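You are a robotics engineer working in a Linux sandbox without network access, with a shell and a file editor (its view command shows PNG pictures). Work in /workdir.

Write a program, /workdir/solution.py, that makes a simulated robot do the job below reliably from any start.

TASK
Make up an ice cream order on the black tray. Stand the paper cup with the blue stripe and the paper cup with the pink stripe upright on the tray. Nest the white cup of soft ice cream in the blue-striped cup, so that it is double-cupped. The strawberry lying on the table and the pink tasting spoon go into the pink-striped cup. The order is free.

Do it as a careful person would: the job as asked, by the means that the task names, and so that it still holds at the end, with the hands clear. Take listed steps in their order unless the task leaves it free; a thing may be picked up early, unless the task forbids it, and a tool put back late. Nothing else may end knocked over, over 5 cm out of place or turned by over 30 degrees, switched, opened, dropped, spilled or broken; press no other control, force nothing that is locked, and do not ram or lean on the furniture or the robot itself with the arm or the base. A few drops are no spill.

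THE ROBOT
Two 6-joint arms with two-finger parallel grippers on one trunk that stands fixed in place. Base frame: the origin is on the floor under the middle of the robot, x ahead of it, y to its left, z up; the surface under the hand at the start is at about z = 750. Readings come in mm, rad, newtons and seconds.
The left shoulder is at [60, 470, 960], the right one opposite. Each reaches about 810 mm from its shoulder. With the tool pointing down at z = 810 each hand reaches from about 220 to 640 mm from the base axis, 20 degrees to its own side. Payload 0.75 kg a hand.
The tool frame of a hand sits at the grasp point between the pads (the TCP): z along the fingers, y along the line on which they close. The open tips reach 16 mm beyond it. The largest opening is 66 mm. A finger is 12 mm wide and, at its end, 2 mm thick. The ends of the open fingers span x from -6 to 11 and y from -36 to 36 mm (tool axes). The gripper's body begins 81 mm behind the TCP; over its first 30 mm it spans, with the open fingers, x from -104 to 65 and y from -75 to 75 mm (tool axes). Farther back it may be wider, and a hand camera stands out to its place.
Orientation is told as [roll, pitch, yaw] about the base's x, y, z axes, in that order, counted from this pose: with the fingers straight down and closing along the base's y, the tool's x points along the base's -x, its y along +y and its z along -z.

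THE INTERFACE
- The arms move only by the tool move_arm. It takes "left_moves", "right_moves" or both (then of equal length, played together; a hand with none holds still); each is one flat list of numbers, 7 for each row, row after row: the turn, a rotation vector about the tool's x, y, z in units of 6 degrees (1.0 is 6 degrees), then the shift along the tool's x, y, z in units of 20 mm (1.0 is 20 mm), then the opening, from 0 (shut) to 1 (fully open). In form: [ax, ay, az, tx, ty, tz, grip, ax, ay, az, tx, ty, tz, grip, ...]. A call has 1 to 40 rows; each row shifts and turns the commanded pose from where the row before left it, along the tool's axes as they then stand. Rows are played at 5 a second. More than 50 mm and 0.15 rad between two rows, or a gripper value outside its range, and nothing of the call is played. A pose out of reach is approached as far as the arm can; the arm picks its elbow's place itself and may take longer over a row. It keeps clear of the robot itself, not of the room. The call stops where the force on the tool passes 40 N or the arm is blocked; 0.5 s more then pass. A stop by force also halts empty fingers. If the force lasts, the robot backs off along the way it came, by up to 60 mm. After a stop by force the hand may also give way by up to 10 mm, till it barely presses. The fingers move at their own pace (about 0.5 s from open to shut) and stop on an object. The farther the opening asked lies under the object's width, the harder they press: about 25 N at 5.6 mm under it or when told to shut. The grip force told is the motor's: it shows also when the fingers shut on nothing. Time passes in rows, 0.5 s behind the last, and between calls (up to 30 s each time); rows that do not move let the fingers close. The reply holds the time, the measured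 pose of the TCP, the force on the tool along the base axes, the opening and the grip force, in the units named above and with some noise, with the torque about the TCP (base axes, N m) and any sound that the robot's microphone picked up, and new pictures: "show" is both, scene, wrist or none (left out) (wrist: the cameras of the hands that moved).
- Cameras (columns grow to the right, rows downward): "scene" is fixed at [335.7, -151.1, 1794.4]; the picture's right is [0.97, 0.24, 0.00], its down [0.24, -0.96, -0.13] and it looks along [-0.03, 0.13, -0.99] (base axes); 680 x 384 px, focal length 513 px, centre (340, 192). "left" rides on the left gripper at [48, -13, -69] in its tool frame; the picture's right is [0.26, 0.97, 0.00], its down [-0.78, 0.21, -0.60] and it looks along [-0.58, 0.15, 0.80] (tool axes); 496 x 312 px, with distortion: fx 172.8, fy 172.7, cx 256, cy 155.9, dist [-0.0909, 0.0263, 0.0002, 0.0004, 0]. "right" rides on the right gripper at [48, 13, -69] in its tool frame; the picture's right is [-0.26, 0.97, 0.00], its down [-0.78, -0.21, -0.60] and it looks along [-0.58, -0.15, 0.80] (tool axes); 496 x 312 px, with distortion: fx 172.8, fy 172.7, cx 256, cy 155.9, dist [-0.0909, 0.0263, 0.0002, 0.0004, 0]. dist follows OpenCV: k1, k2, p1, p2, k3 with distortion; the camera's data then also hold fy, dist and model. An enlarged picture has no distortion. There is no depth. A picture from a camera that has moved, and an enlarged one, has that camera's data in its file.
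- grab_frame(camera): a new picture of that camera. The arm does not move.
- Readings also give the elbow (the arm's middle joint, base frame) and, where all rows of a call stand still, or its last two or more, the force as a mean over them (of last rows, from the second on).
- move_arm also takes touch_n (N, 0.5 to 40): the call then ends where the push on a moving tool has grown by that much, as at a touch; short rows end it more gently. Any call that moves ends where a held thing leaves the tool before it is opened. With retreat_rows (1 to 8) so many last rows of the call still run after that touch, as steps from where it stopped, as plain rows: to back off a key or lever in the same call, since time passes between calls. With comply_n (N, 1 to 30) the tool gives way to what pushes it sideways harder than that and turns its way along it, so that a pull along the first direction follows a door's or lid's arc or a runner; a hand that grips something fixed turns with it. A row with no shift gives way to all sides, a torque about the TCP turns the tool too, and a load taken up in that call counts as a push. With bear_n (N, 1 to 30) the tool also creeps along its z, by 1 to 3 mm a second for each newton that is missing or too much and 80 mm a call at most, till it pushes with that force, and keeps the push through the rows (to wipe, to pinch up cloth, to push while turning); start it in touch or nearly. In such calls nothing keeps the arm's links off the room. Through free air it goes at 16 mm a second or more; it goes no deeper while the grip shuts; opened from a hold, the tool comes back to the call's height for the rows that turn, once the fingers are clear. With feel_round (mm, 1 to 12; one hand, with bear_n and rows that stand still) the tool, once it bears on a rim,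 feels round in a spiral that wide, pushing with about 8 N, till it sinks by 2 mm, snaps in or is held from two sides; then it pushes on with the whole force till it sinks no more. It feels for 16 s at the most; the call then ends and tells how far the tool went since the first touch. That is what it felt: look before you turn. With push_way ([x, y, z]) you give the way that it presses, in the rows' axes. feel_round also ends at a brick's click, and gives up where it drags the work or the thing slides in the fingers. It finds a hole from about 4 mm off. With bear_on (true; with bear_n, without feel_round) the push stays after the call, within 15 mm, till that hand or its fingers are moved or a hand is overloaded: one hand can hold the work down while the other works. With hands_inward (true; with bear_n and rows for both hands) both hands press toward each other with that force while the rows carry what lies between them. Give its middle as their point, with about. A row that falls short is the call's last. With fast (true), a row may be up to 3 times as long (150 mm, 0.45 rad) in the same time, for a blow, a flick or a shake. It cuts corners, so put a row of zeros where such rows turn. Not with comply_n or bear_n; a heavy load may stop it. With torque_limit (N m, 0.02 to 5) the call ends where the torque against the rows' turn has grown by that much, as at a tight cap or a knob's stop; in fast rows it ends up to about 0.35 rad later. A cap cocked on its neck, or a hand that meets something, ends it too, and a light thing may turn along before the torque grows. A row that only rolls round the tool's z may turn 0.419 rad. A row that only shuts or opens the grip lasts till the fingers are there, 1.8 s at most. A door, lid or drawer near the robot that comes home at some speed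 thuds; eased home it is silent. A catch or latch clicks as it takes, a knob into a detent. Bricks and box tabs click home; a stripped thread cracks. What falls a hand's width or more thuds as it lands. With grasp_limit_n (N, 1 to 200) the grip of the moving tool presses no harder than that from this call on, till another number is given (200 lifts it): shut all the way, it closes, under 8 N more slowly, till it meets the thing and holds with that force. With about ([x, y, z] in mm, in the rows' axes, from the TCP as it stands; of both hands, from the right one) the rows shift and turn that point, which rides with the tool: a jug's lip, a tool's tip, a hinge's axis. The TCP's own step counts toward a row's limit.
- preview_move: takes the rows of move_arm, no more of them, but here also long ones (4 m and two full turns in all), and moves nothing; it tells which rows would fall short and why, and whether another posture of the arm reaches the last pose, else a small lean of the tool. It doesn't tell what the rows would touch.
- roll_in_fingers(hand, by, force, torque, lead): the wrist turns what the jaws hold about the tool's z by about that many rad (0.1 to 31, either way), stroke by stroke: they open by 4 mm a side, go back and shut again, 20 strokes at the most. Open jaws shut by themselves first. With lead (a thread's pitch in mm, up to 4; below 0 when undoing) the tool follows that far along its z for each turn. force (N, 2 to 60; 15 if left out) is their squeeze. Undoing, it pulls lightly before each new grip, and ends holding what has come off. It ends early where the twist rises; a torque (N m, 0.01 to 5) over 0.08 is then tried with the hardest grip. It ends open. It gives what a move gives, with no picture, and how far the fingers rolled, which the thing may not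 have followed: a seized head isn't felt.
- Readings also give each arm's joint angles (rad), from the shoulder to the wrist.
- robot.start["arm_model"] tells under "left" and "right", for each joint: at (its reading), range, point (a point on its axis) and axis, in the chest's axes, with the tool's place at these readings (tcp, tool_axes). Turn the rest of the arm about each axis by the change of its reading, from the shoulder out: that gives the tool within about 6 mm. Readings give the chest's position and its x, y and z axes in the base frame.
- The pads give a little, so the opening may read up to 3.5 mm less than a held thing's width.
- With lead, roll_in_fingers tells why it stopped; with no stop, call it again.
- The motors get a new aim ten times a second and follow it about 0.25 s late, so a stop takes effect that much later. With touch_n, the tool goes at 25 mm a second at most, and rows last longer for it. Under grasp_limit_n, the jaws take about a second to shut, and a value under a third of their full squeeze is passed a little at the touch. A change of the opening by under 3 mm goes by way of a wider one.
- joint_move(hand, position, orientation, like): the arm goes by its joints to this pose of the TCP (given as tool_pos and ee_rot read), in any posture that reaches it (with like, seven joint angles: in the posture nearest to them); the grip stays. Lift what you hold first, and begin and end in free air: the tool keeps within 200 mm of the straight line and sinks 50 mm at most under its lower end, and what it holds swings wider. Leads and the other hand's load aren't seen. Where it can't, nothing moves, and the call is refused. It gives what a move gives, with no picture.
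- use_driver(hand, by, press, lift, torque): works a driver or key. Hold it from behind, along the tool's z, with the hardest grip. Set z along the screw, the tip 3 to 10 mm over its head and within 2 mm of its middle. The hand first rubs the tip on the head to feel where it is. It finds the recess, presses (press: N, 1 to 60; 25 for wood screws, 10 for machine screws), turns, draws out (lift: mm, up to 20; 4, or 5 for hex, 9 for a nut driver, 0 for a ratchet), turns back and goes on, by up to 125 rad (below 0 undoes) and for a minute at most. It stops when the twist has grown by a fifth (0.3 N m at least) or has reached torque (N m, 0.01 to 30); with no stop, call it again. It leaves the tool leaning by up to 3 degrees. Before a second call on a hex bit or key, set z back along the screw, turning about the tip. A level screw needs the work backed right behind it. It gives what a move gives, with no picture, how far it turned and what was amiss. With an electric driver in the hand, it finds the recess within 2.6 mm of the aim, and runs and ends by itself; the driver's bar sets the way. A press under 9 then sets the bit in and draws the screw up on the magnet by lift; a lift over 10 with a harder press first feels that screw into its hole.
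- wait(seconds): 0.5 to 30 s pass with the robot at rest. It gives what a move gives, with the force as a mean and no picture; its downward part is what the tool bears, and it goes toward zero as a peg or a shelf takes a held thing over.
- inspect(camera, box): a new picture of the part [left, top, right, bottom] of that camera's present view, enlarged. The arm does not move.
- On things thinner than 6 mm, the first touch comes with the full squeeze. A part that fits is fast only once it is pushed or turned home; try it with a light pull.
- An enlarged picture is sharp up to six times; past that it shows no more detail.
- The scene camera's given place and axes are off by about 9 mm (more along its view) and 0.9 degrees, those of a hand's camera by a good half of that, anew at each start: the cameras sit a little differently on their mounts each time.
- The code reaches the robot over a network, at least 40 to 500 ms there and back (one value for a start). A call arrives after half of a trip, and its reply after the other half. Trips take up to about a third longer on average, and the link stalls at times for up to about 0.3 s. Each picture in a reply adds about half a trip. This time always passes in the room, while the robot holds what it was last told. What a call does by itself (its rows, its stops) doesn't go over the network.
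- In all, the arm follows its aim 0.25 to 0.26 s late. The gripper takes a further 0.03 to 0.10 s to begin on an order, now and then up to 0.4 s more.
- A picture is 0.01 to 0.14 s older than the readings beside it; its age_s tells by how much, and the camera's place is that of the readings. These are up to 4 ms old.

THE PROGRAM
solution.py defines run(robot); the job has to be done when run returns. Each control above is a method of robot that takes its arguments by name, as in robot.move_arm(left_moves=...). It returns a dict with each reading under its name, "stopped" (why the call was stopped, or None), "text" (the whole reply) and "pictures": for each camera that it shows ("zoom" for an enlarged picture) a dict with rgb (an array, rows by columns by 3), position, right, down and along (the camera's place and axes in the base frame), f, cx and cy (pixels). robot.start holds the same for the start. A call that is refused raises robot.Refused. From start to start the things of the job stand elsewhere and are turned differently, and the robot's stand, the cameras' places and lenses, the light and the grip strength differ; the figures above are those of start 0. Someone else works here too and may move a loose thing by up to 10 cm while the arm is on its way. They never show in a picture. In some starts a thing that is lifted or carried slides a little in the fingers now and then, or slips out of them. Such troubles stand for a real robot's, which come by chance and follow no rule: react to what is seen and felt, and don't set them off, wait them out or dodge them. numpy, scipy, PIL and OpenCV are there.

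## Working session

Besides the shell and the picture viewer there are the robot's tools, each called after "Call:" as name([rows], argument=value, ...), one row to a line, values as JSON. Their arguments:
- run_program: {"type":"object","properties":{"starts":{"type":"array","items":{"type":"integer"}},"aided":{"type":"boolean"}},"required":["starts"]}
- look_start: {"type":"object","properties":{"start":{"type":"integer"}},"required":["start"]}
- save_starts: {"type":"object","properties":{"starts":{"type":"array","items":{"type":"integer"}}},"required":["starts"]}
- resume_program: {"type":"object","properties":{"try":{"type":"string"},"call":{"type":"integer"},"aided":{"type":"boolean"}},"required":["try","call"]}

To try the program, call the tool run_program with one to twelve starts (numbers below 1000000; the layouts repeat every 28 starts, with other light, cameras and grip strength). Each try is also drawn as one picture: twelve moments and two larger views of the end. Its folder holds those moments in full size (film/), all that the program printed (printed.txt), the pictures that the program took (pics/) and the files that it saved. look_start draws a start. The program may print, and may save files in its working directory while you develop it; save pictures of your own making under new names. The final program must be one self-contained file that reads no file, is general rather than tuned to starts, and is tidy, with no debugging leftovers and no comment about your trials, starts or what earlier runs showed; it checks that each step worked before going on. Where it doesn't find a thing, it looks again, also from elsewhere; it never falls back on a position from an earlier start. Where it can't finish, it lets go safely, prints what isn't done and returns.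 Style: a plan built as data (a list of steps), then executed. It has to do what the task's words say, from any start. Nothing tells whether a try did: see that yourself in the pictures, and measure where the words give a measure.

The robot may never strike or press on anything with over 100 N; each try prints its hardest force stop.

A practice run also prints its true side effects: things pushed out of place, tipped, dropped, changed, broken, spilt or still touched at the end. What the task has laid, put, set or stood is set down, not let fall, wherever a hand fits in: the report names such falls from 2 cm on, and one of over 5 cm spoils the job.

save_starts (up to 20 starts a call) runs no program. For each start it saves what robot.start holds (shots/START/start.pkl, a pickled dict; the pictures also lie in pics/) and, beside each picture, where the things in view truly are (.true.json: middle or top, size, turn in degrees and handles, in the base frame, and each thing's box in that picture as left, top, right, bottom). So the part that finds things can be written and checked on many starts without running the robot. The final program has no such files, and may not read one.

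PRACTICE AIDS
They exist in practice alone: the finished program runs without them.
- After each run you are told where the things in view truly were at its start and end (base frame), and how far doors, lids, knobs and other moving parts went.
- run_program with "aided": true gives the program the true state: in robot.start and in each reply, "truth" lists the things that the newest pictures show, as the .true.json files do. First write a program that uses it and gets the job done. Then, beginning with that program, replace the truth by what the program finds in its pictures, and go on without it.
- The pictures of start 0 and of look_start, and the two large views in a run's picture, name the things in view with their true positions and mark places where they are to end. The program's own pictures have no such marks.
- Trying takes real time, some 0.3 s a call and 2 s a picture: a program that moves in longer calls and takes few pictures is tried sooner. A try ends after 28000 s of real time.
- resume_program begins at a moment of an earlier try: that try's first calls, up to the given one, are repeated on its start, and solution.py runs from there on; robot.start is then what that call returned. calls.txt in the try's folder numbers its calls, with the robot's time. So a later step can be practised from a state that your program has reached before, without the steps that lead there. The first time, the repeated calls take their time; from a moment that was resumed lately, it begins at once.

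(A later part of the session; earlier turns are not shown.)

```bash
cd /workdir; ls; wc -l src/*.py; cat src/a_cam.py src/b_level.py src/c_mount.py src/d_kin.py
```

```text
data.py
ex1.py
ex2.py
ex3.py
ex4.py
ex5.py
ex6.py
ex7.py
ex8.py
exlib.py
fing.py
fing2.py
fric.py
lib0.py
load.py
logged.py
mont.py
pics
plot.py
pr.sh
reg.py
runs
shots
solution.py
src
start0
state.py
t.py
w
   78 src/a_cam.py
   75 src/b_level.py
   46 src/c_mount.py
   74 src/d_kin.py
  180 src/e_arm.py
  211 src/f_see.py
  293 src/g_things.py
   83 src/h_plan.py
 1040 total
import copy
from collections import Counter, namedtuple

import cv2
import numpy as np
from scipy import ndimage
from scipy.optimize import least_squares
from scipy.spatial.transform import Rotation

TABLE = 750.0


def turn(rotvec):
    return Rotation.from_rotvec(rotvec).as_matrix()


class View:
    """A picture with its camera. The columns of `axes` are right, down and along."""

    def __init__(self, picture):
        self.rgb = np.ascontiguousarray(picture["rgb"], np.uint8)
        self.place = np.array(picture["position"], float)
        u, _, vt = np.linalg.svd(np.column_stack([picture[k] for k in ("right", "down", "along")]))
        self.axes = u @ vt
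        self.matrix = np.array([[picture["f"], 0, picture["cx"] - 0.5],
                                [0, picture.get("fy", picture["f"]), picture["cy"] - 0.5], [0, 0, 1.0]])
        self.dist = np.array(picture.get("dist", np.zeros(5)), float)
        self.usable, self.tints = np.ones(self.rgb.shape[:2], np.uint8), None

    def pixels_of_local(self, local):
        depth = np.maximum(local[..., 2], 1e-3)
        x, y = np.clip(local[..., 0] / depth, -3, 3), np.clip(local[..., 1] / depth, -3, 3)
        k1, k2, p1, p2, k3 = self.dist
        r = x * x + y * y
        s = 1 + r * (k1 + r * (k2 + r * k3))
        x, y = x * s + 2 * p1 * x * y + p2 * (r + 2 * x * x), y * s + p1 * (r + 2 * y * y) + 2 * p2 * x * y
        return np.stack([x * self.matrix[0, 0] + self.matrix[0, 2], y * self.matrix[1, 1] + self.matrix[1, 2]], -1)

    def pixels(self, points):
        return self.pixels_of_local((np.asarray(points, float) - self.place) @ self.axes)

    def local_rays(self, pixels):
        flat = cv2.undistortPointsIter(np.asarray(pixels, float).reshape(-1, 1, 2), self.matrix, self.dist, None, None,
                                       (cv2.TERM_CRITERIA_COUNT, 30, 0)).reshape(-1, 2)
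        return np.column_stack([flat, np.ones(len(flat))])

    def on_plane(self, pixels, z):
        rays = self.local_rays(pixels) @ self.axes.T
        return self.place + rays * ((z - self.place[2]) / np.minimum(rays[:, 2], -1e-3))[:, None]

    def sample(self, image, points):
        """The image's values at a 2-D array of points, and which of them it really shows."""
        uv = self.pixels(points).astype(np.float32)
        seen = cv2.remap(self.usable, uv[..., 0], uv[..., 1], cv2.INTER_NEAREST) > 0
        return cv2.remap(image, uv[..., 0], uv[..., 1], cv2.INTER_LINEAR, borderMode=cv2.BORDER_REPLICATE), seen

    def silhouette(self, local):
        """A mask of the pixels that a convex body covers, given its corners in the camera's own axes."""
        mask = np.zeros_like(self.usable)
        local = local[local[:, 2] > 5]
        if len(local):
            cv2.fillConvexPoly(mask, cv2.convexHull(np.round(self.pixels_of_local(local)).astype(np.int32)), 1)
        return mask > 0

    def covered_by(self, points):
        return self.silhouette((points - self.place) @ self.axes)

    def grain(self, points):
        """Millimetres of a level surface that one pixel spans at these points, the longer way."""
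        offset = points - self.place
        distance = np.linalg.norm(offset, axis=-1)
        along = np.maximum(offset @ self.axes[:, 2], 1e-3)
        return along / self.matrix[0, 0] * distance / np.maximum(-offset[..., 2], 1e-3)


def level_grid(low, high, z, step=1.0):
    x, y = np.meshgrid(np.arange(low[0], high[0], step), np.arange(low[1], high[1], step))
    return np.stack([x, y, np.full_like(x, z)], -1)
STRIPE_PITCH = 40.4


def brightness(view):
    return np.log(view.rgb.astype(np.float32).mean(2) + 15)


def stripe_marks(view, middle, reach):
    """Pixels on the middle lines of the cloth's dark stripes, which run roughly along y."""
    grid = level_grid(middle - reach, middle + reach, TABLE)
    image, seen = view.sample(brightness(view), grid)
    seen = cv2.erode((seen & (view.grain(grid) < 5)).astype(np.uint8), np.ones((9, 27), np.uint8)) > 0
    image = cv2.blur(cv2.morphologyEx(image, cv2.MORPH_OPEN, np.ones((9, 1), np.uint8)), (1, 7))
    wide_only = cv2.morphologyEx(image, cv2.MORPH_CLOSE, np.ones((1, 5), np.uint8))
    flank = cv2.blur(image, (5, 1))
    left, right = np.roll(flank, 10, 1), np.roll(flank, -10, 1)
    depth = np.minimum(left, right) - wide_only
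    ridge = cv2.GaussianBlur(image, (0, 0), 6, sigmaY=0.1) - cv2.GaussianBlur(image, (0, 0), 3, sigmaY=0.1)
    before, after = np.roll(ridge, 1, 1), np.roll(ridge, -1, 1)
    found = seen & (ridge > before) & (ridge >= after) & (depth > 0.12) & (np.abs(left - right) < depth)
    found &= ridge > 0.7 * cv2.dilate(ridge * seen, np.ones((1, 51), np.uint8))
    rows, cols = np.nonzero(found)
    spacing = np.clip(3 * view.grain(grid[rows, cols]), 3, 12).astype(int)
    rows, cols = rows[rows % spacing == 0], cols[rows % spacing == 0]
    a, b, c = before[rows, cols], ridge[rows, cols], after[rows, cols]
    points = grid[rows, cols]
    points[:, 0] += 0.5 * (a - c) / (a - 2 * b + c)
    return view.pixels(points)


def level_by_stripes(view, middle, reach, turn_doubt, height_doubt):
    """Corrects the view's axes and height so that the cloth's stripes come out parallel and evenly spaced.
    Returns the stripes' x offset, or None (and changes nothing) where too few stripes are seen."""
    marks = stripe_marks(view, middle, reach)
    if len(marks) < 60:
        return None
    rays, next_u, next_v = (view.local_rays(marks + d) @ view.axes.T for d in ((0, 0), (1, 0), (0, 1)))
    height = view.place[2] - TABLE

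    def across(rays, rotations, rises):
        turned = rays @ np.swapaxes(rotations, -1, -2)
        return view.place[0] + turned[..., 0] * (height + rises) / np.maximum(-turned[..., 2], 0.02)

    def wrap(x):
        return (x + STRIPE_PITCH / 2) % STRIPE_PITCH - STRIPE_PITCH / 2

    here = across(rays, np.eye(3), 0)
    per_pixel = np.hypot(across(next_u, np.eye(3), 0) - here, across(next_v, np.eye(3), 0) - here)
    near = np.argsort(per_pixel)[:int(0.6 * len(marks))]
    near = near[::max(1, len(near) // 250)]
    steps = np.linspace(-2, 2, 9)
    guesses = np.stack(np.meshgrid(steps, steps, steps, steps[::2]), -1).reshape(-1, 4)
    doubt = np.array([turn_doubt] * 3 + [height_doubt])
    scaled = guesses * doubt
    waves = np.exp(2j * np.pi / STRIPE_PITCH * across(rays[near], turn(scaled[:, :3]), scaled[:, 3:])).mean(1)

    def misfit(x, chosen):
        off = wrap(across(rays[chosen], turn(x[:3] * turn_doubt), x[3] * height_doubt) - x[4])
        return np.concatenate([off / (0.5 * per_pixel[chosen] + 0.2), 2 * x[:4]])

    best = None
    for k in [len(guesses) // 2, *np.argsort(0.004 * (guesses ** 2).sum(1) - np.abs(waves))[:3]]:
        x = np.append(guesses[k], np.angle(waves[k]) * STRIPE_PITCH / (2 * np.pi))
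        for chosen, width in ((near, 2), (slice(None), 2), (slice(None), 1)):
            fit = least_squares(misfit, x, args=(chosen,), loss="cauchy", f_scale=width, max_nfev=25,
                                bounds=([-3.5] * 4 + [-np.inf], [3.5] * 4 + [np.inf]))
            x = fit.x
        if best is None or fit.cost < best.cost:
            best = fit
    good = np.abs(best.fun[:-4]) < 2
    if good.sum() < 50 or good.mean() < 0.7 or np.abs(best.x[:4]).max() > 3.4:
        return None
    view.axes = turn(best.x[:3] * turn_doubt) @ view.axes
    view.place = view.place + [0, 0, best.x[3] * height_doubt]
    return wrap(best.x[4])
# One finger's outline as the hand camera sees it (tool axes; y counts outward from the jaw's opening).
FINGER_OUTLINE = np.array([[-18.5, 4.5, -31.5], [-2.2, 0.2, 16.4], [7.5, 0.6, 16.4], [12.8, 12.1, -9.5]])


def read_at(image, pixels):
    return ndimage.map_coordinates(image, [pixels[..., 1], pixels[..., 0]], order=1, mode="nearest")


def fit_mount(view, image, place, axes, opening):
    """The hand camera's true place and axes in the tool frame, from the outline of the open fingers in
    `image`. `place` and `axes` are the nominal ones."""
    points, tangents, signs = [], [], []
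    for sign in (-1, 1):
        corners = (FINGER_OUTLINE + [0, opening / 2, 0]) * [1, sign, 1]
        for a, b, count, skip in zip(corners, corners[1:], (16, 4, 12), (0.06, 0.25, 0.06)):
            points += list(a + np.linspace(skip, 1 - skip, count)[:, None] * (b - a))
            tangents += [(b - a) / np.linalg.norm(b - a)] * count
            signs += [[sign]] * count
    points, tangents, signs = np.array(points), np.array(tangents), np.array(signs)

    def outline(place, axes):
        at = view.pixels_of_local((points - place) @ axes)
        way = view.pixels_of_local((points + 0.1 * tangents - place) @ axes) - at
        return at, way[..., ::-1] * [1, -1] * signs / np.linalg.norm(way, axis=-1, keepdims=True)

    image = cv2.GaussianBlur(np.minimum(image, 110).astype(np.float32), (0, 0), 0.7)
    soft = np.log(cv2.GaussianBlur(image, (0, 0), 1.5) + 1)
    sideways = np.arange(-10, 10.1)
    shifts = np.stack(np.meshgrid(sideways, sideways, np.arange(-24, 28, 2)), -1).reshape(-1, 3) @ axes.T
    at, outward = outline(place + shifts[:, None], axes)
    contrast = np.clip(read_at(soft, at + 3 * outward) - read_at(soft, at - 3 * outward), -0.5, 0.5)
    x = np.append(shifts[contrast.mean(1).argmax()], np.zeros(3))
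    for width in (7, 5, 3):
        at, outward = outline(place + x[:3], turn(x[3:] / 150) @ axes)
        steps = np.arange(-width, width + 0.01, 0.25)
        slope = ndimage.gaussian_filter1d(read_at(image, at[:, None] + steps[:, None] * outward[:, None]), 2, order=1)
        peak = slope.argmax(1)
        clear = (peak > 0) & (peak < len(steps) - 1) & (slope.max(1) > 0.7)
        edge = at + steps[peak][:, None] * outward

        def misfit(x):
            off = ((outline(place + x[:3], turn(x[3:] / 150) @ axes)[0] - edge) * outward).sum(1)
            return np.append(off[clear] / 0.6, x[3:])

        x = least_squares(misfit, x, loss="soft_l1").x
    return place + x[:3], turn(x[3:] / 150) @ axes
SIGN = {"left": -1.0, "right": 1.0}
SHOULDER = {"left": np.array([60.0, 470, 960]), "right": np.array([60.0, -470, 960])}
UPPER_ARM, UPPER_ARM_BEND, FOREARM, HAND = 305.9, 0.1974, 300.0, 200.0
TIP = 16.4
TIPS = np.array([2.6, 0, TIP])
UP = np.array([0, 0, 1.0])
POINTING_DOWN = np.diag([-1.0, 1, -1])


def about_z(angle):
    return turn(np.multiply.outer(angle, [0, 0, 1.0]))


def about_y(angle):
    return turn(np.multiply.outer(angle, [0, 1.0, 0]))


def tool_axes(heading, tilt, spin=0.0):
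    """Tool axes with the fingers leaning `tilt` from straight down toward `heading`, spun about themselves."""
    return about_z(heading) @ about_y(-np.asarray(tilt)) @ about_z(spin) @ POINTING_DOWN


def forward(side, q):
    """TCP and tool axes for joint angles (..., 6)."""
    q, s = np.asarray(q, float), SIGN[side]
    base = about_z(s * q[..., 0])
    forearm = base @ about_y(q[..., 1] + q[..., 2])
    axes = forearm @ about_z(s * q[..., 3]) @ about_y(q[..., 4]) @ about_z(s * q[..., 5])
    upper = base @ about_y(q[..., 1] + UPPER_ARM_BEND)
    return SHOULDER[side] + UPPER_ARM * upper[..., 2] + FOREARM * forearm[..., 2] + HAND * axes[..., 2], axes


def inverse(side, tcp, axes):
    """Joint angles for tool poses (elbow up, wrist bent forward); NaN where out of reach."""
    s = SIGN[side]
    wrist = tcp - HAND * axes[..., 2] - SHOULDER[side]
    span = np.linalg.norm(wrist, axis=-1)
    near = np.clip(span, 20, UPPER_ARM + FOREARM - 0.01)
    heading = np.arctan2(wrist[..., 1], wrist[..., 0])
    line = np.arccos(wrist[..., 2] / span)
    upper = line - np.arccos((UPPER_ARM ** 2 + near ** 2 - FOREARM ** 2) / (2 * UPPER_ARM * near))
    fore = line + np.arccos((FOREARM ** 2 + near ** 2 - UPPER_ARM ** 2) / (2 * FOREARM * near))
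    m = np.swapaxes(about_z(heading) @ about_y(fore), -1, -2) @ axes
    q = np.stack([s * heading, upper - UPPER_ARM_BEND, fore - upper + UPPER_ARM_BEND,
                  s * np.arctan2(m[..., 1, 2], m[..., 0, 2]), np.arccos(np.clip(m[..., 2, 2], -1, 1)),
                  s * np.arctan2(m[..., 2, 1], -m[..., 2, 0])], -1)
    return np.where((span == near)[..., None], q, np.nan)


def stretch(q):
    """The distance from shoulder to wrist."""
    return np.sqrt(UPPER_ARM ** 2 + FOREARM ** 2 + 2 * UPPER_ARM * FOREARM * np.cos(q[..., 2] - UPPER_ARM_BEND))


def angle_between(a, b):
    return np.arccos(np.clip(((a * b).sum((-1, -2)) - 1) / 2, -1, 1))


def finger_points(opening, backs=np.arange(0, 80, 11)):
    """Points round both fingers' cross-sections at these distances behind the tips, in the tool frame."""
    return np.array([[TIPS + [edge * min(4.8 + 0.385 * back, 30), sign * (opening / 2 + face), -back]
                      for back in backs for edge in (-1, 0, 1) for face in (0.085 * back, min(2 + 0.39 * back, 24))]
                     for sign in (-1, 1)])


def box_points(low, high):
    sides = [np.linspace(a, b, int((b - a) / 30) + 2) for a, b in zip(low, high)]
    points = np.stack(np.meshgrid(*sides), -1).reshape(-1, 3)
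    return points[((points == low) | (points == high)).any(1)]


# The gripper's rail, camera, motor housing and wrist, in the tool frame.
HAND_BODY = np.vstack([box_points((-30, -78, -105), (42, 78, -72)), box_points((42, -25, -95), (70, 25, -70)),
                       box_points((-110, -35, -150), (-60, 35, -100)), box_points((-42, -36, -240), (42, 36, -105))])
```

```bash
cd /workdir; cat src/e_arm.py src/f_see.py
```

```text
FULLY_OPEN = 66.0


class Trouble(Exception):
    """A step did not go as planned."""


class ForceStop(Trouble):
    """The robot ended a move for the force that it read."""


class Arm:
    """One arm. Poses given to it and told by it are true ones: the joints' hidden offsets are learnt from
    the hand camera, and their friction from how far each joint trails its command."""

    def __init__(self, robot, side):
        self.robot, self.side = robot, side
        self.read(robot.start)
        self.command, self.width = None, FULLY_OPEN
        self.offsets, self.shift, self.sightings = np.zeros(6), np.zeros(3), []
        self.extra_lead, self.push = np.zeros((2, 6)), np.zeros(6)
        self.held = self.grip = None
        self.camera = View(robot.start["pictures"][side])
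        tcp, axes = self.read_pose
        self.nominal_mount = self.mount = (self.camera.place - tcp) @ axes, axes.T @ self.camera.axes
        self.open_fingers = self.camera.rgb.mean(2)

    def read(self, reply):
        axes = Rotation.from_euler("xyz", reply[self.side + "_ee_rot"]).as_matrix() @ POINTING_DOWN
        self.read_pose = np.array(reply[self.side + "_tool_pos"], float), axes
        self.read_q = inverse(self.side, *self.read_pose)
        self.opening, self.squeeze = float(reply[self.side + "_opening"]), float(reply[self.side + "_gripper_force"])
        self.reply = reply

    @property
    def q(self):
        return self.read_q + self.offsets

    @property
    def pose(self):
        tcp, axes = forward(self.side, self.q)
        return tcp + self.shift, axes

    def joints(self, tcp, axes):
        return inverse(self.side, tcp - self.shift, axes)

    def load(self):
        """The points of what the hand holds, in the tool frame."""
        return (self.held.body - self.grip.tcp) @ self.grip.axes if self.held else np.zeros((0, 3))

    def lead(self, q):
        """How far each joint's command has to lead it, to lower (first row) or raise (second row) its angle."""
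        forearm = np.sin(q[1] + q[2])
        weight = 25 * np.sin(q[1] + UPPER_ARM_BEND) + 20 * forearm
        return self.extra_lead + np.array([[-2.5, -12 - weight, -8 - 12 * forearm, -3, -5, -3],
                                           [2.5, 4 - 0.2 * weight, 12 - 9 * forearm, 3, 5, 3]]) / 1000

    def jump(self, tcp, axes):
        """Goes to a pose by the joints, which also makes the commanded pose known."""
        q = self.joints(tcp, axes)
        push = self.lead(q).mean(0)
        command = forward(self.side, q - self.offsets + push)
        angles = Rotation.from_matrix(command[1] @ POINTING_DOWN).as_euler("xyz")
        try:
            self.read(self.robot.joint_move(hand=self.side, position=command[0].tolist(), orientation=angles.tolist(),
                                            like=np.insert(q, 2, 0).tolist()))
        except self.robot.Refused as refusal:
            raise Trouble(f"the {self.side} arm refused a move: {refusal}")
        self.command, self.push = command, push

    def play(self, commands, **options):
        """Sends the arm through commanded poses, in as many rows and calls as that takes."""
        rows = []
        for tcp, axes in commands:
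            start, start_axes = self.command
            spin = Rotation.from_matrix(start_axes.T @ axes).as_rotvec()
            count = int(max(np.linalg.norm(tcp - start) / 48, np.linalg.norm(spin) / 0.145)) + 1
            for k in range(count):
                shift = (tcp - start) @ start_axes @ turn(spin * k / count) / count
                rows.append([*np.degrees(spin / count) / 6, *shift / 20, self.width / FULLY_OPEN])
            self.command = tcp, axes
        for k in range(0, len(rows), 40):
            self.read(self.robot.move_arm(**{self.side + "_moves": np.ravel(rows[k:k + 40]).tolist()}, **options))
            why = self.reply["stopped"] or ("out of reach" in self.reply["text"] and "a pose was out of reach")
            if why:
                self.jump(*self.pose)
                raise (ForceStop if "force" in why else Trouble)(f"the {self.side} arm stopped short: {why}")

    def follow(self, path, learn=True):
        """Plays a path of true joint angles, one row each, leading every joint by its friction."""
        commands, before, travel = [], self.q, np.zeros(6)
        for q in path:
            step, before, lead = q - before, q, self.lead(q)
            travel = np.where(step * travel < 0, step, travel + step)
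            share = np.clip((np.abs(travel) - 0.001) / 0.004, 0, 1)
            self.push += share * (np.where(travel > 0, lead[1], lead[0]) - self.push)
            commands.append(forward(self.side, q - self.offsets + self.push))
        start = self.read_q
        self.play(commands)
        if learn and stretch(self.q) < 560 and self.q[4] > 0.4:
            for j in np.nonzero((np.abs(travel) > 0.015) & (np.abs(self.read_q - start) > 0.008))[0]:
                self.extra_lead[int(travel[j] > 0), j] += 0.3 * np.clip(path[-1, j] - self.q[j], -0.008, 0.008)

    def line(self, tcp, axes, step, learn=True):
        """Moves straight, by `step` mm a row. Near full stretch the joints' friction alone may read as a
        force that stops the arm; there it goes on after a stop."""
        for tries_left in (2, 1, 0):
            start, start_axes = self.pose
            spin = Rotation.from_matrix(axes @ start_axes.T).as_rotvec()
            count = int(max(np.linalg.norm(tcp - start) / step, np.linalg.norm(spin) / 0.1)) + 1
            share = np.arange(1, count + 1)[:, None] / count
            path = self.joints(start + share * (tcp - start), turn(share * spin) @ start_axes)
            if np.isnan(path).any():
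                raise Trouble(f"the {self.side} arm can't reach {np.round(tcp)}")
            try:
                return self.follow(path, learn)
            except ForceStop:
                if not (tries_left and stretch(self.q) > 520):
                    raise

    def settle(self, tcp, axes, tolerance, tries):
        """Nudges the joints until the TCP is on the spot."""
        goal = self.joints(tcp, axes)
        for _ in range(tries):
            if np.isnan(goal).any() or np.linalg.norm(tcp - self.pose[0]) < tolerance:
                break
            miss, lead = goal - self.q, 0.8 * self.lead(goal) + 0.2 * self.lead(goal).mean(0)
            held = inverse(self.side, *self.command) - self.read_q
            needed = np.where(miss > 0, np.maximum(held, lead[1]), np.minimum(held, lead[0]))
            self.push = np.clip(np.where(np.abs(miss) > 0.0015, needed, held), lead[0] - 0.02, lead[1] + 0.02)
            if np.isnan(self.push).any():
                self.push = lead.mean(0)
            self.play([forward(self.side, goal - self.offsets + self.push)])

    def fingers(self, width, rows=3, **options):
        self.width = min(width, FULLY_OPEN)
        self.play([self.command] * rows, **options)

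    def open_view(self, with_load=True):
        """The pixels of the hand camera that neither the fingers nor what they hold hide."""
        hidden = np.zeros_like(self.camera.usable)
        for body in [*finger_points(self.opening), self.load()][:2 + with_load]:
            hidden |= self.camera.silhouette((body - self.mount[0]) @ self.mount[1])
        return 1 - cv2.dilate(hidden, np.ones((7, 7), np.uint8))

    def look(self, stripe_offset):
        """A picture from the hand camera with its true pose; it also improves the joints' offsets."""
        self.play([self.command], show="wrist")
        view = View(self.reply["pictures"][self.side])
        if self.opening > FULLY_OPEN - 1 and len(self.sightings) < 2:
            self.open_fingers = np.maximum(self.open_fingers, view.rgb.mean(2))
            self.mount = fit_mount(view, self.open_fingers, *self.nominal_mount, FULLY_OPEN)
        view.usable = self.open_view()
        tcp, axes = self.pose
        view.place, view.axes = tcp + axes @ self.mount[0], axes @ self.mount[1]
        doubt = (0.02, 3) if len(self.sightings) > 1 else (0.05, 7)
        seen = level_by_stripes(view, view.place[:2], 400, *doubt)
        if seen is not None and stripe_offset is not None:
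            view.place[0] += (stripe_offset - seen + STRIPE_PITCH / 2) % STRIPE_PITCH - STRIPE_PITCH / 2
            self.sightings.append((self.read_q, view.place, view.axes))
            self.calibrate()
            view.place = self.pose[0] + view.axes @ self.mount[1].T @ self.mount[0]
        return view

    def calibrate(self):
        """Fits the joints' offsets to the hand camera's poses; the stripes tell all of a pose but its y."""
        q, places, cameras = (np.array(column) for column in zip(*self.sightings))
        axes = cameras @ self.mount[1].T
        tcps = places - axes @ self.mount[0]
        weights = np.append(np.ones(len(q) - 1), 3)[:, None]

        def misfit(x):
            tcp, model = forward(self.side, q + x[:6])
            off = np.column_stack([(tcp - tcps)[:, ::2] + x[6:], Rotation.from_matrix(
                model @ np.swapaxes(axes, 1, 2)).as_rotvec() / 0.005])
            return np.concatenate([(off * weights).ravel(), x / [0.008, 0.01, 0.01, 0.05, 0.05, 0.05, 5, 2]])

        x = least_squares(misfit, np.append(self.offsets, self.shift[::2]), loss="soft_l1", f_scale=2, x_scale="jac").x
        self.offsets = x[:6]
        self.shift[::2] += (tcps[-1] - self.pose[0])[::2]
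CUP_HEIGHT, FOOT_RADIUS, WALL_SLOPE, RIM_RADIUS, BEAD = 72.2, 24.2, 0.15, 35.2, 1.2
AROUND = np.linspace(0, 2 * np.pi, 24, endpoint=False)


def circle(radius, z, angles):
    return np.stack(np.broadcast_arrays(radius * np.cos(angles), radius * np.sin(angles), z), -1)


class Edges:
    """A view's edges at one blur, for matching outlines against them."""

    def __init__(self, view, blur):
        self.view, self.blur = view, blur
        image = cv2.GaussianBlur(brightness(view), (0, 0), blur)
        slope = np.dstack([cv2.Sobel(image, -1, 1, 0), cv2.Sobel(image, -1, 0, 1)]) * blur / 8
        self.field = slope / np.sqrt((slope ** 2).sum(2, keepdims=True) + 0.02 ** 2)

    def match(self, lines):
        """How well the edges follow each of N outlines. Each line is (corners of shape (N, M, 3), kind): an
        "edge" of either sense, a bright "ridge", or the border of something "dark" on its left."""
        total = length_in_all = length_seen = 0
        for corners, kind in lines:
            uv = self.view.pixels(corners).astype(np.float32)
            way, middle = np.diff(uv, axis=1), (uv[:, 1:] + uv[:, :-1]) / 2
            length = np.linalg.norm(way, axis=-1) + 1e-6
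            left = way[..., ::-1] * np.float32([1, -1]) / length[..., None]
            if kind == "ridge":
                distance = np.linalg.norm(corners[:, :1] - self.view.place, axis=-1, keepdims=True)
                half = np.hypot(BEAD * self.view.matrix[0, 0] / distance, self.blur + 0.3).astype(np.float32)
                right_side, left_side = ((self.at(middle + s * half * left) * left).sum(-1) for s in (-1, 1))
                agreement = 0.7 * right_side * np.abs(right_side) - 0.3 * left_side * np.abs(left_side)
            else:
                edge = self.at(middle)
                across = (edge * left).sum(-1)
                agreement = -across * np.abs(across) if kind == "dark" else 2 * across ** 2 - (edge ** 2).sum(-1)
            seen = length * cv2.remap(self.view.usable, middle, None, cv2.INTER_NEAREST)
            total = total + (agreement * seen).sum(1)
            length_in_all, length_seen = length_in_all + length.sum(1), length_seen + seen.sum(1)
        return total / np.maximum(length_seen, 0.75 * length_in_all)

    def at(self, pixels):
        return cv2.remap(self.field, pixels, None, cv2.INTER_LINEAR)


def cup_outline(view, feet, count, filled=False):
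    """The lines that upright cups standing at `feet` (N, 3) show to a view."""
    feet = feet[:, None]
    offset = view.place - feet
    facing, away = np.arctan2(offset[..., 1], offset[..., 0]), np.linalg.norm(offset[..., :2], axis=-1)
    side = np.arccos(np.minimum((FOOT_RADIUS + WALL_SLOPE * offset[..., 2]) / away, 1))
    steep = (offset[..., 2] - CUP_HEIGHT) / away
    arc = np.clip(np.pi / 2 + (0.8 if filled else 8) * steep, np.pi / 2, np.pi)
    heights = np.linspace(0, 0.85 * CUP_HEIGHT, count // 4 + 1) * np.minimum(side, 1)
    return [(feet + circle(RIM_RADIUS, CUP_HEIGHT, facing + arc * np.linspace(-1, 1, count + 1)), "ridge"),
            (feet + circle(FOOT_RADIUS, 0.0, facing + side * np.linspace(-1, 1, count // 4 + 1)), "edge"),
            *((feet + circle(FOOT_RADIUS + WALL_SLOPE * heights, heights, facing + s * side), "edge") for s in (-1, 1))]


def climb(score, start, steps, rounds=3):
    """The best parameters near `start` on ever finer grids, and their score."""
    grid = np.stack(np.meshgrid(*[np.arange(-3, 4) * step if step else [0] for step in steps]), -1).reshape(-1, len(steps))
    for k in range(rounds):
        scores = score(start + grid / 2.5 ** k)
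        start = start + grid[scores.argmax()] / 2.5 ** k
    return start, scores.max()


def tints(view):
    """Per pixel, how much redder than green and how much bluer than green it is than the grey cloth."""
    if view.tints is None:
        image = np.log(cv2.GaussianBlur(view.rgb.astype(np.float32), (0, 0), 0.6) + 12)
        tint = image[..., ::2] - image[..., 1:2]
        light = cv2.GaussianBlur(view.rgb.max(2), (0, 0), 1.5)
        cloth = level_grid((200, -650), (850, 650), TABLE, 6.0)
        values, seen = view.sample(np.dstack([tint, light.astype(np.float32)]), cloth)
        seen &= (values[..., 2] > 70) & (values[..., 2] < 245)
        weights = view.grain(cloth)[seen] ** -2.0
        chosen = np.searchsorted(np.cumsum(weights), np.linspace(0, 0.999, 1000) * weights.sum())
        view.tints = tint - (np.median(values[seen][chosen, :2], axis=0) if seen.any() else 0)
    return view.tints


def colour_mask(view, colour):
    red, blue = np.moveaxis(tints(view), -1, 0)
    light = view.rgb.max(2)
    return (view.usable > 0) & {
        "red": (red > 0.6) & (blue < 0.25 * red) & (blue > -0.3 * red),
        "pink": (red > 0.17) & (blue > 0.2 * red) & (blue < 0.9 * red) & (light > 60),
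        "blue": (red < -0.15) & (blue > 0.1),
        "green": (red < -0.05) & (blue < -0.25)}[colour]


def share_of(view, image, points):
    """For each row of points (N, M, 3), the image's mean over those that the view shows."""
    values, seen = view.sample(image, points)
    return (values * seen).sum(1) / np.maximum(seen.sum(1), 0.6 * points.shape[1])


SWIRL = np.vstack([circle(radius, z, np.linspace(0, 2 * np.pi, count, endpoint=False))
                   for radius, z, count in ((25, 77, 10), (16, 85, 6), (6, 93, 3))])


def find_cups(view, middle, reach, z, filled):
    """Upright cups, empty or full of ice cream, that stand at height z within `reach` of `middle`:
    (foot, score) pairs, the best first."""
    tint = tints(view)
    cream = np.clip((-tint[..., 1] - 0.06) / 0.06, 0, 1) * (tint[..., 0] < 0.19) * (view.rgb.max(2) > 80)
    cream = cream.astype(np.float32)
    grain = np.linalg.norm(np.append(middle, z + CUP_HEIGHT) - view.place) / view.matrix[0, 0]
    step = max(3.0, 1.5 * grain)
    grid = level_grid(middle - reach, middle + reach, z, step)
    coarse, fine = Edges(view, np.clip(0.55 * step / grain, 0.8, 2.5)), Edges(view, 0.9)

    def score(edges, feet, count):
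        creamy = share_of(view, cream, feet[:, None] + SWIRL)
        outline = edges.match(cup_outline(view, feet, count, filled)) - 0.002 * (feet[:, 2] - z) ** 2
        return (outline + 0.25) * np.minimum(creamy / 0.7, 1) if filled else outline - np.maximum(creamy - 0.4, 0)

    scores = np.array([score(coarse, row, 20) for row in grid])
    peaks = np.argwhere((scores == ndimage.maximum_filter(scores, int(30 / step))) & (scores > 0.15))
    found = [climb(lambda feet: score(fine, feet, 64), grid[peak], [step / 2, step / 2, 0.8 * (grain < 1.5)])
             for peak in sorted(map(tuple, peaks), key=lambda peak: -scores[peak])[:10]]
    found.sort(key=lambda cup: -cup[1])
    return [cup for k, cup in enumerate(found) if all(np.linalg.norm(cup[0] - other[0]) > 60 for other in found[:k])]


def stripe_colour(view, foot):
    """The colour of the stripe on a cup, "pink" or "blue"; None if it is neither or out of sight."""
    offset = view.place - foot
    if np.linalg.norm(offset[:2]) < 0.55 * (offset[2] - 48):
        return None
    band = foot + circle(31.5, np.array([[45.0], [48], [51]]), np.arctan2(offset[1], offset[0]) + np.linspace(-0.6, 0.6, 13))
    tint, seen = view.sample(tints(view), band)
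    red, blue = tint[..., 0], tint[..., 1]
    shares = {"pink": (red > 0.2) & (blue > 0.15 * red), "blue": (red < -0.17) & (blue > 0.1)}
    return next((colour for colour, found in shares.items() if (found & seen).mean() > 0.4), None)


def area_in_cup(view, foot, colour):
    """Square millimetres of a colour that show in a cup's mouth."""
    mouth = foot + circle(29.0, CUP_HEIGHT, AROUND)
    count = (colour_mask(view, colour) & view.covered_by(mouth)).sum()
    return count * (np.linalg.norm(mouth.mean(0) - view.place) / view.matrix[0, 0]) ** 2


def find_shapes(view, mask, model, height, floor_at, tolerance, stalk=None):
    """Fits the outline of a model that lies on the floor to each patch of the mask: (middle, yaw, misfit)
    triples, the best first. A misfit under 1 is a whole, clear sighting. `stalk` are green points of the model."""
    mask = cv2.morphologyEx(mask.astype(np.uint8), cv2.MORPH_CLOSE, np.ones((3, 3), np.uint8))
    green = cv2.dilate(colour_mask(view, "green").astype(np.float32), np.ones((3, 3), np.uint8))
    found = []
    for contour in cv2.findContours(mask, cv2.RETR_EXTERNAL, cv2.CHAIN_APPROX_SIMPLE)[0]:
        pixels = cv2.convexHull(contour)[:, 0]
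        middle = view.on_plane(pixels.mean(0), TABLE + height)[0]
        middle = view.on_plane(pixels.mean(0), floor_at(middle) + height)[0]
        distance = np.linalg.norm(middle - view.place)
        grain = distance / view.matrix[0, 0]
        if not (in_workspace(middle) and 150 < cv2.contourArea(contour) * grain ** 2 < 6000 and view.grain(middle) < 4.5):
            continue
        sight = (middle - view.place) / distance
        ways = circle(1, 0, AROUND)[:, :2] @ np.linalg.svd(sight[None])[2][1:]

        def extent(rays):
            return (distance * (rays @ ways.T) / (rays @ sight)[:, None]).max(0)

        def placed(points, x):
            return points @ about_z(x[2]).T + [x[0], x[1], middle[2]]

        def misfit(x):
            return np.append(extent(placed(model, x) - view.place) + x[3] * grain - seen, x[3])

        def doubt(fit):
            return fit.fun.std() - (0 if stalk is None else share_of(view, green, placed(stalk, fit.x)[None])[0])

        seen = extent(view.local_rays(pixels) @ view.axes.T)
        fit = min((least_squares(misfit, [*middle[:2], yaw, 0], max_nfev=20) for yaw in AROUND[::4]), key=doubt)
        found.append((np.append(fit.x[:2], middle[2]), fit.x[2], fit.fun.std() / np.hypot(tolerance, 0.4 * grain)))
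    return sorted(found, key=lambda shape: shape[2])


def in_workspace(point):
    return 170 < point[0] < 850 and abs(point[1]) < 650


TRAY_SIZE, TRAY_RIM, TRAY_FLOOR = np.array([125.0, 80.0]), TABLE + 15, TABLE + 4
TRAY_ANGLES = np.linspace(0, 2 * np.pi, 65)
TRAY_OUTLINE = circle(1 / np.linalg.norm([np.cos(TRAY_ANGLES), np.sin(TRAY_ANGLES)], 14, axis=0), 0, TRAY_ANGLES) * [*TRAY_SIZE, 0]


def guess_tray(view):
    """Where the picture best shows a dark patch of the tray's size: x, y and the yaw of its long side."""
    grid = level_grid((200, -450), (950, 450), TRAY_RIM, 5.0)
    image, seen = view.sample(cv2.GaussianBlur(brightness(view), (0, 0), 0.8), grid)
    dark = np.clip((np.percentile(image[seen] if seen.any() else image, 65) - image - 0.3) / 0.2, -1, 1) * seen
    around = level_grid((-175, -175), (176, 176), 0, 5.0)
    yaws, responses = np.radians(np.arange(0, 180, 6)), []
    for yaw in yaws:
        beyond = (np.abs(around @ about_z(yaw))[..., :2] - TRAY_SIZE).max(-1)
        inner, outer = (beyond < 0) & (beyond > -25), (beyond > 0) & (beyond < 25)
        responses.append(cv2.filter2D(dark, -1, (inner / inner.sum() - outer / outer.sum()).astype(np.float32)))
    k, *peak = np.unravel_index(np.argmax(responses), np.shape(responses))
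    return np.append(grid[tuple(peak)][:2], yaws[k])


def fit_tray(view, pose):
    """The tray's x, y and yaw near a guess, and how well its rim matches there."""
    for blur, step in ((2.0, 3.0), (1.0, 1.0)):
        edges = Edges(view, blur)
        pose, score = climb(lambda x: edges.match([(TRAY_OUTLINE @ np.swapaxes(about_z(x[:, 2]), 1, 2) + np.insert(
            x[:, None, :2], 2, TRAY_RIM, -1), "dark")]), pose, [step, step, step / 120], 2)
    return pose, score
```

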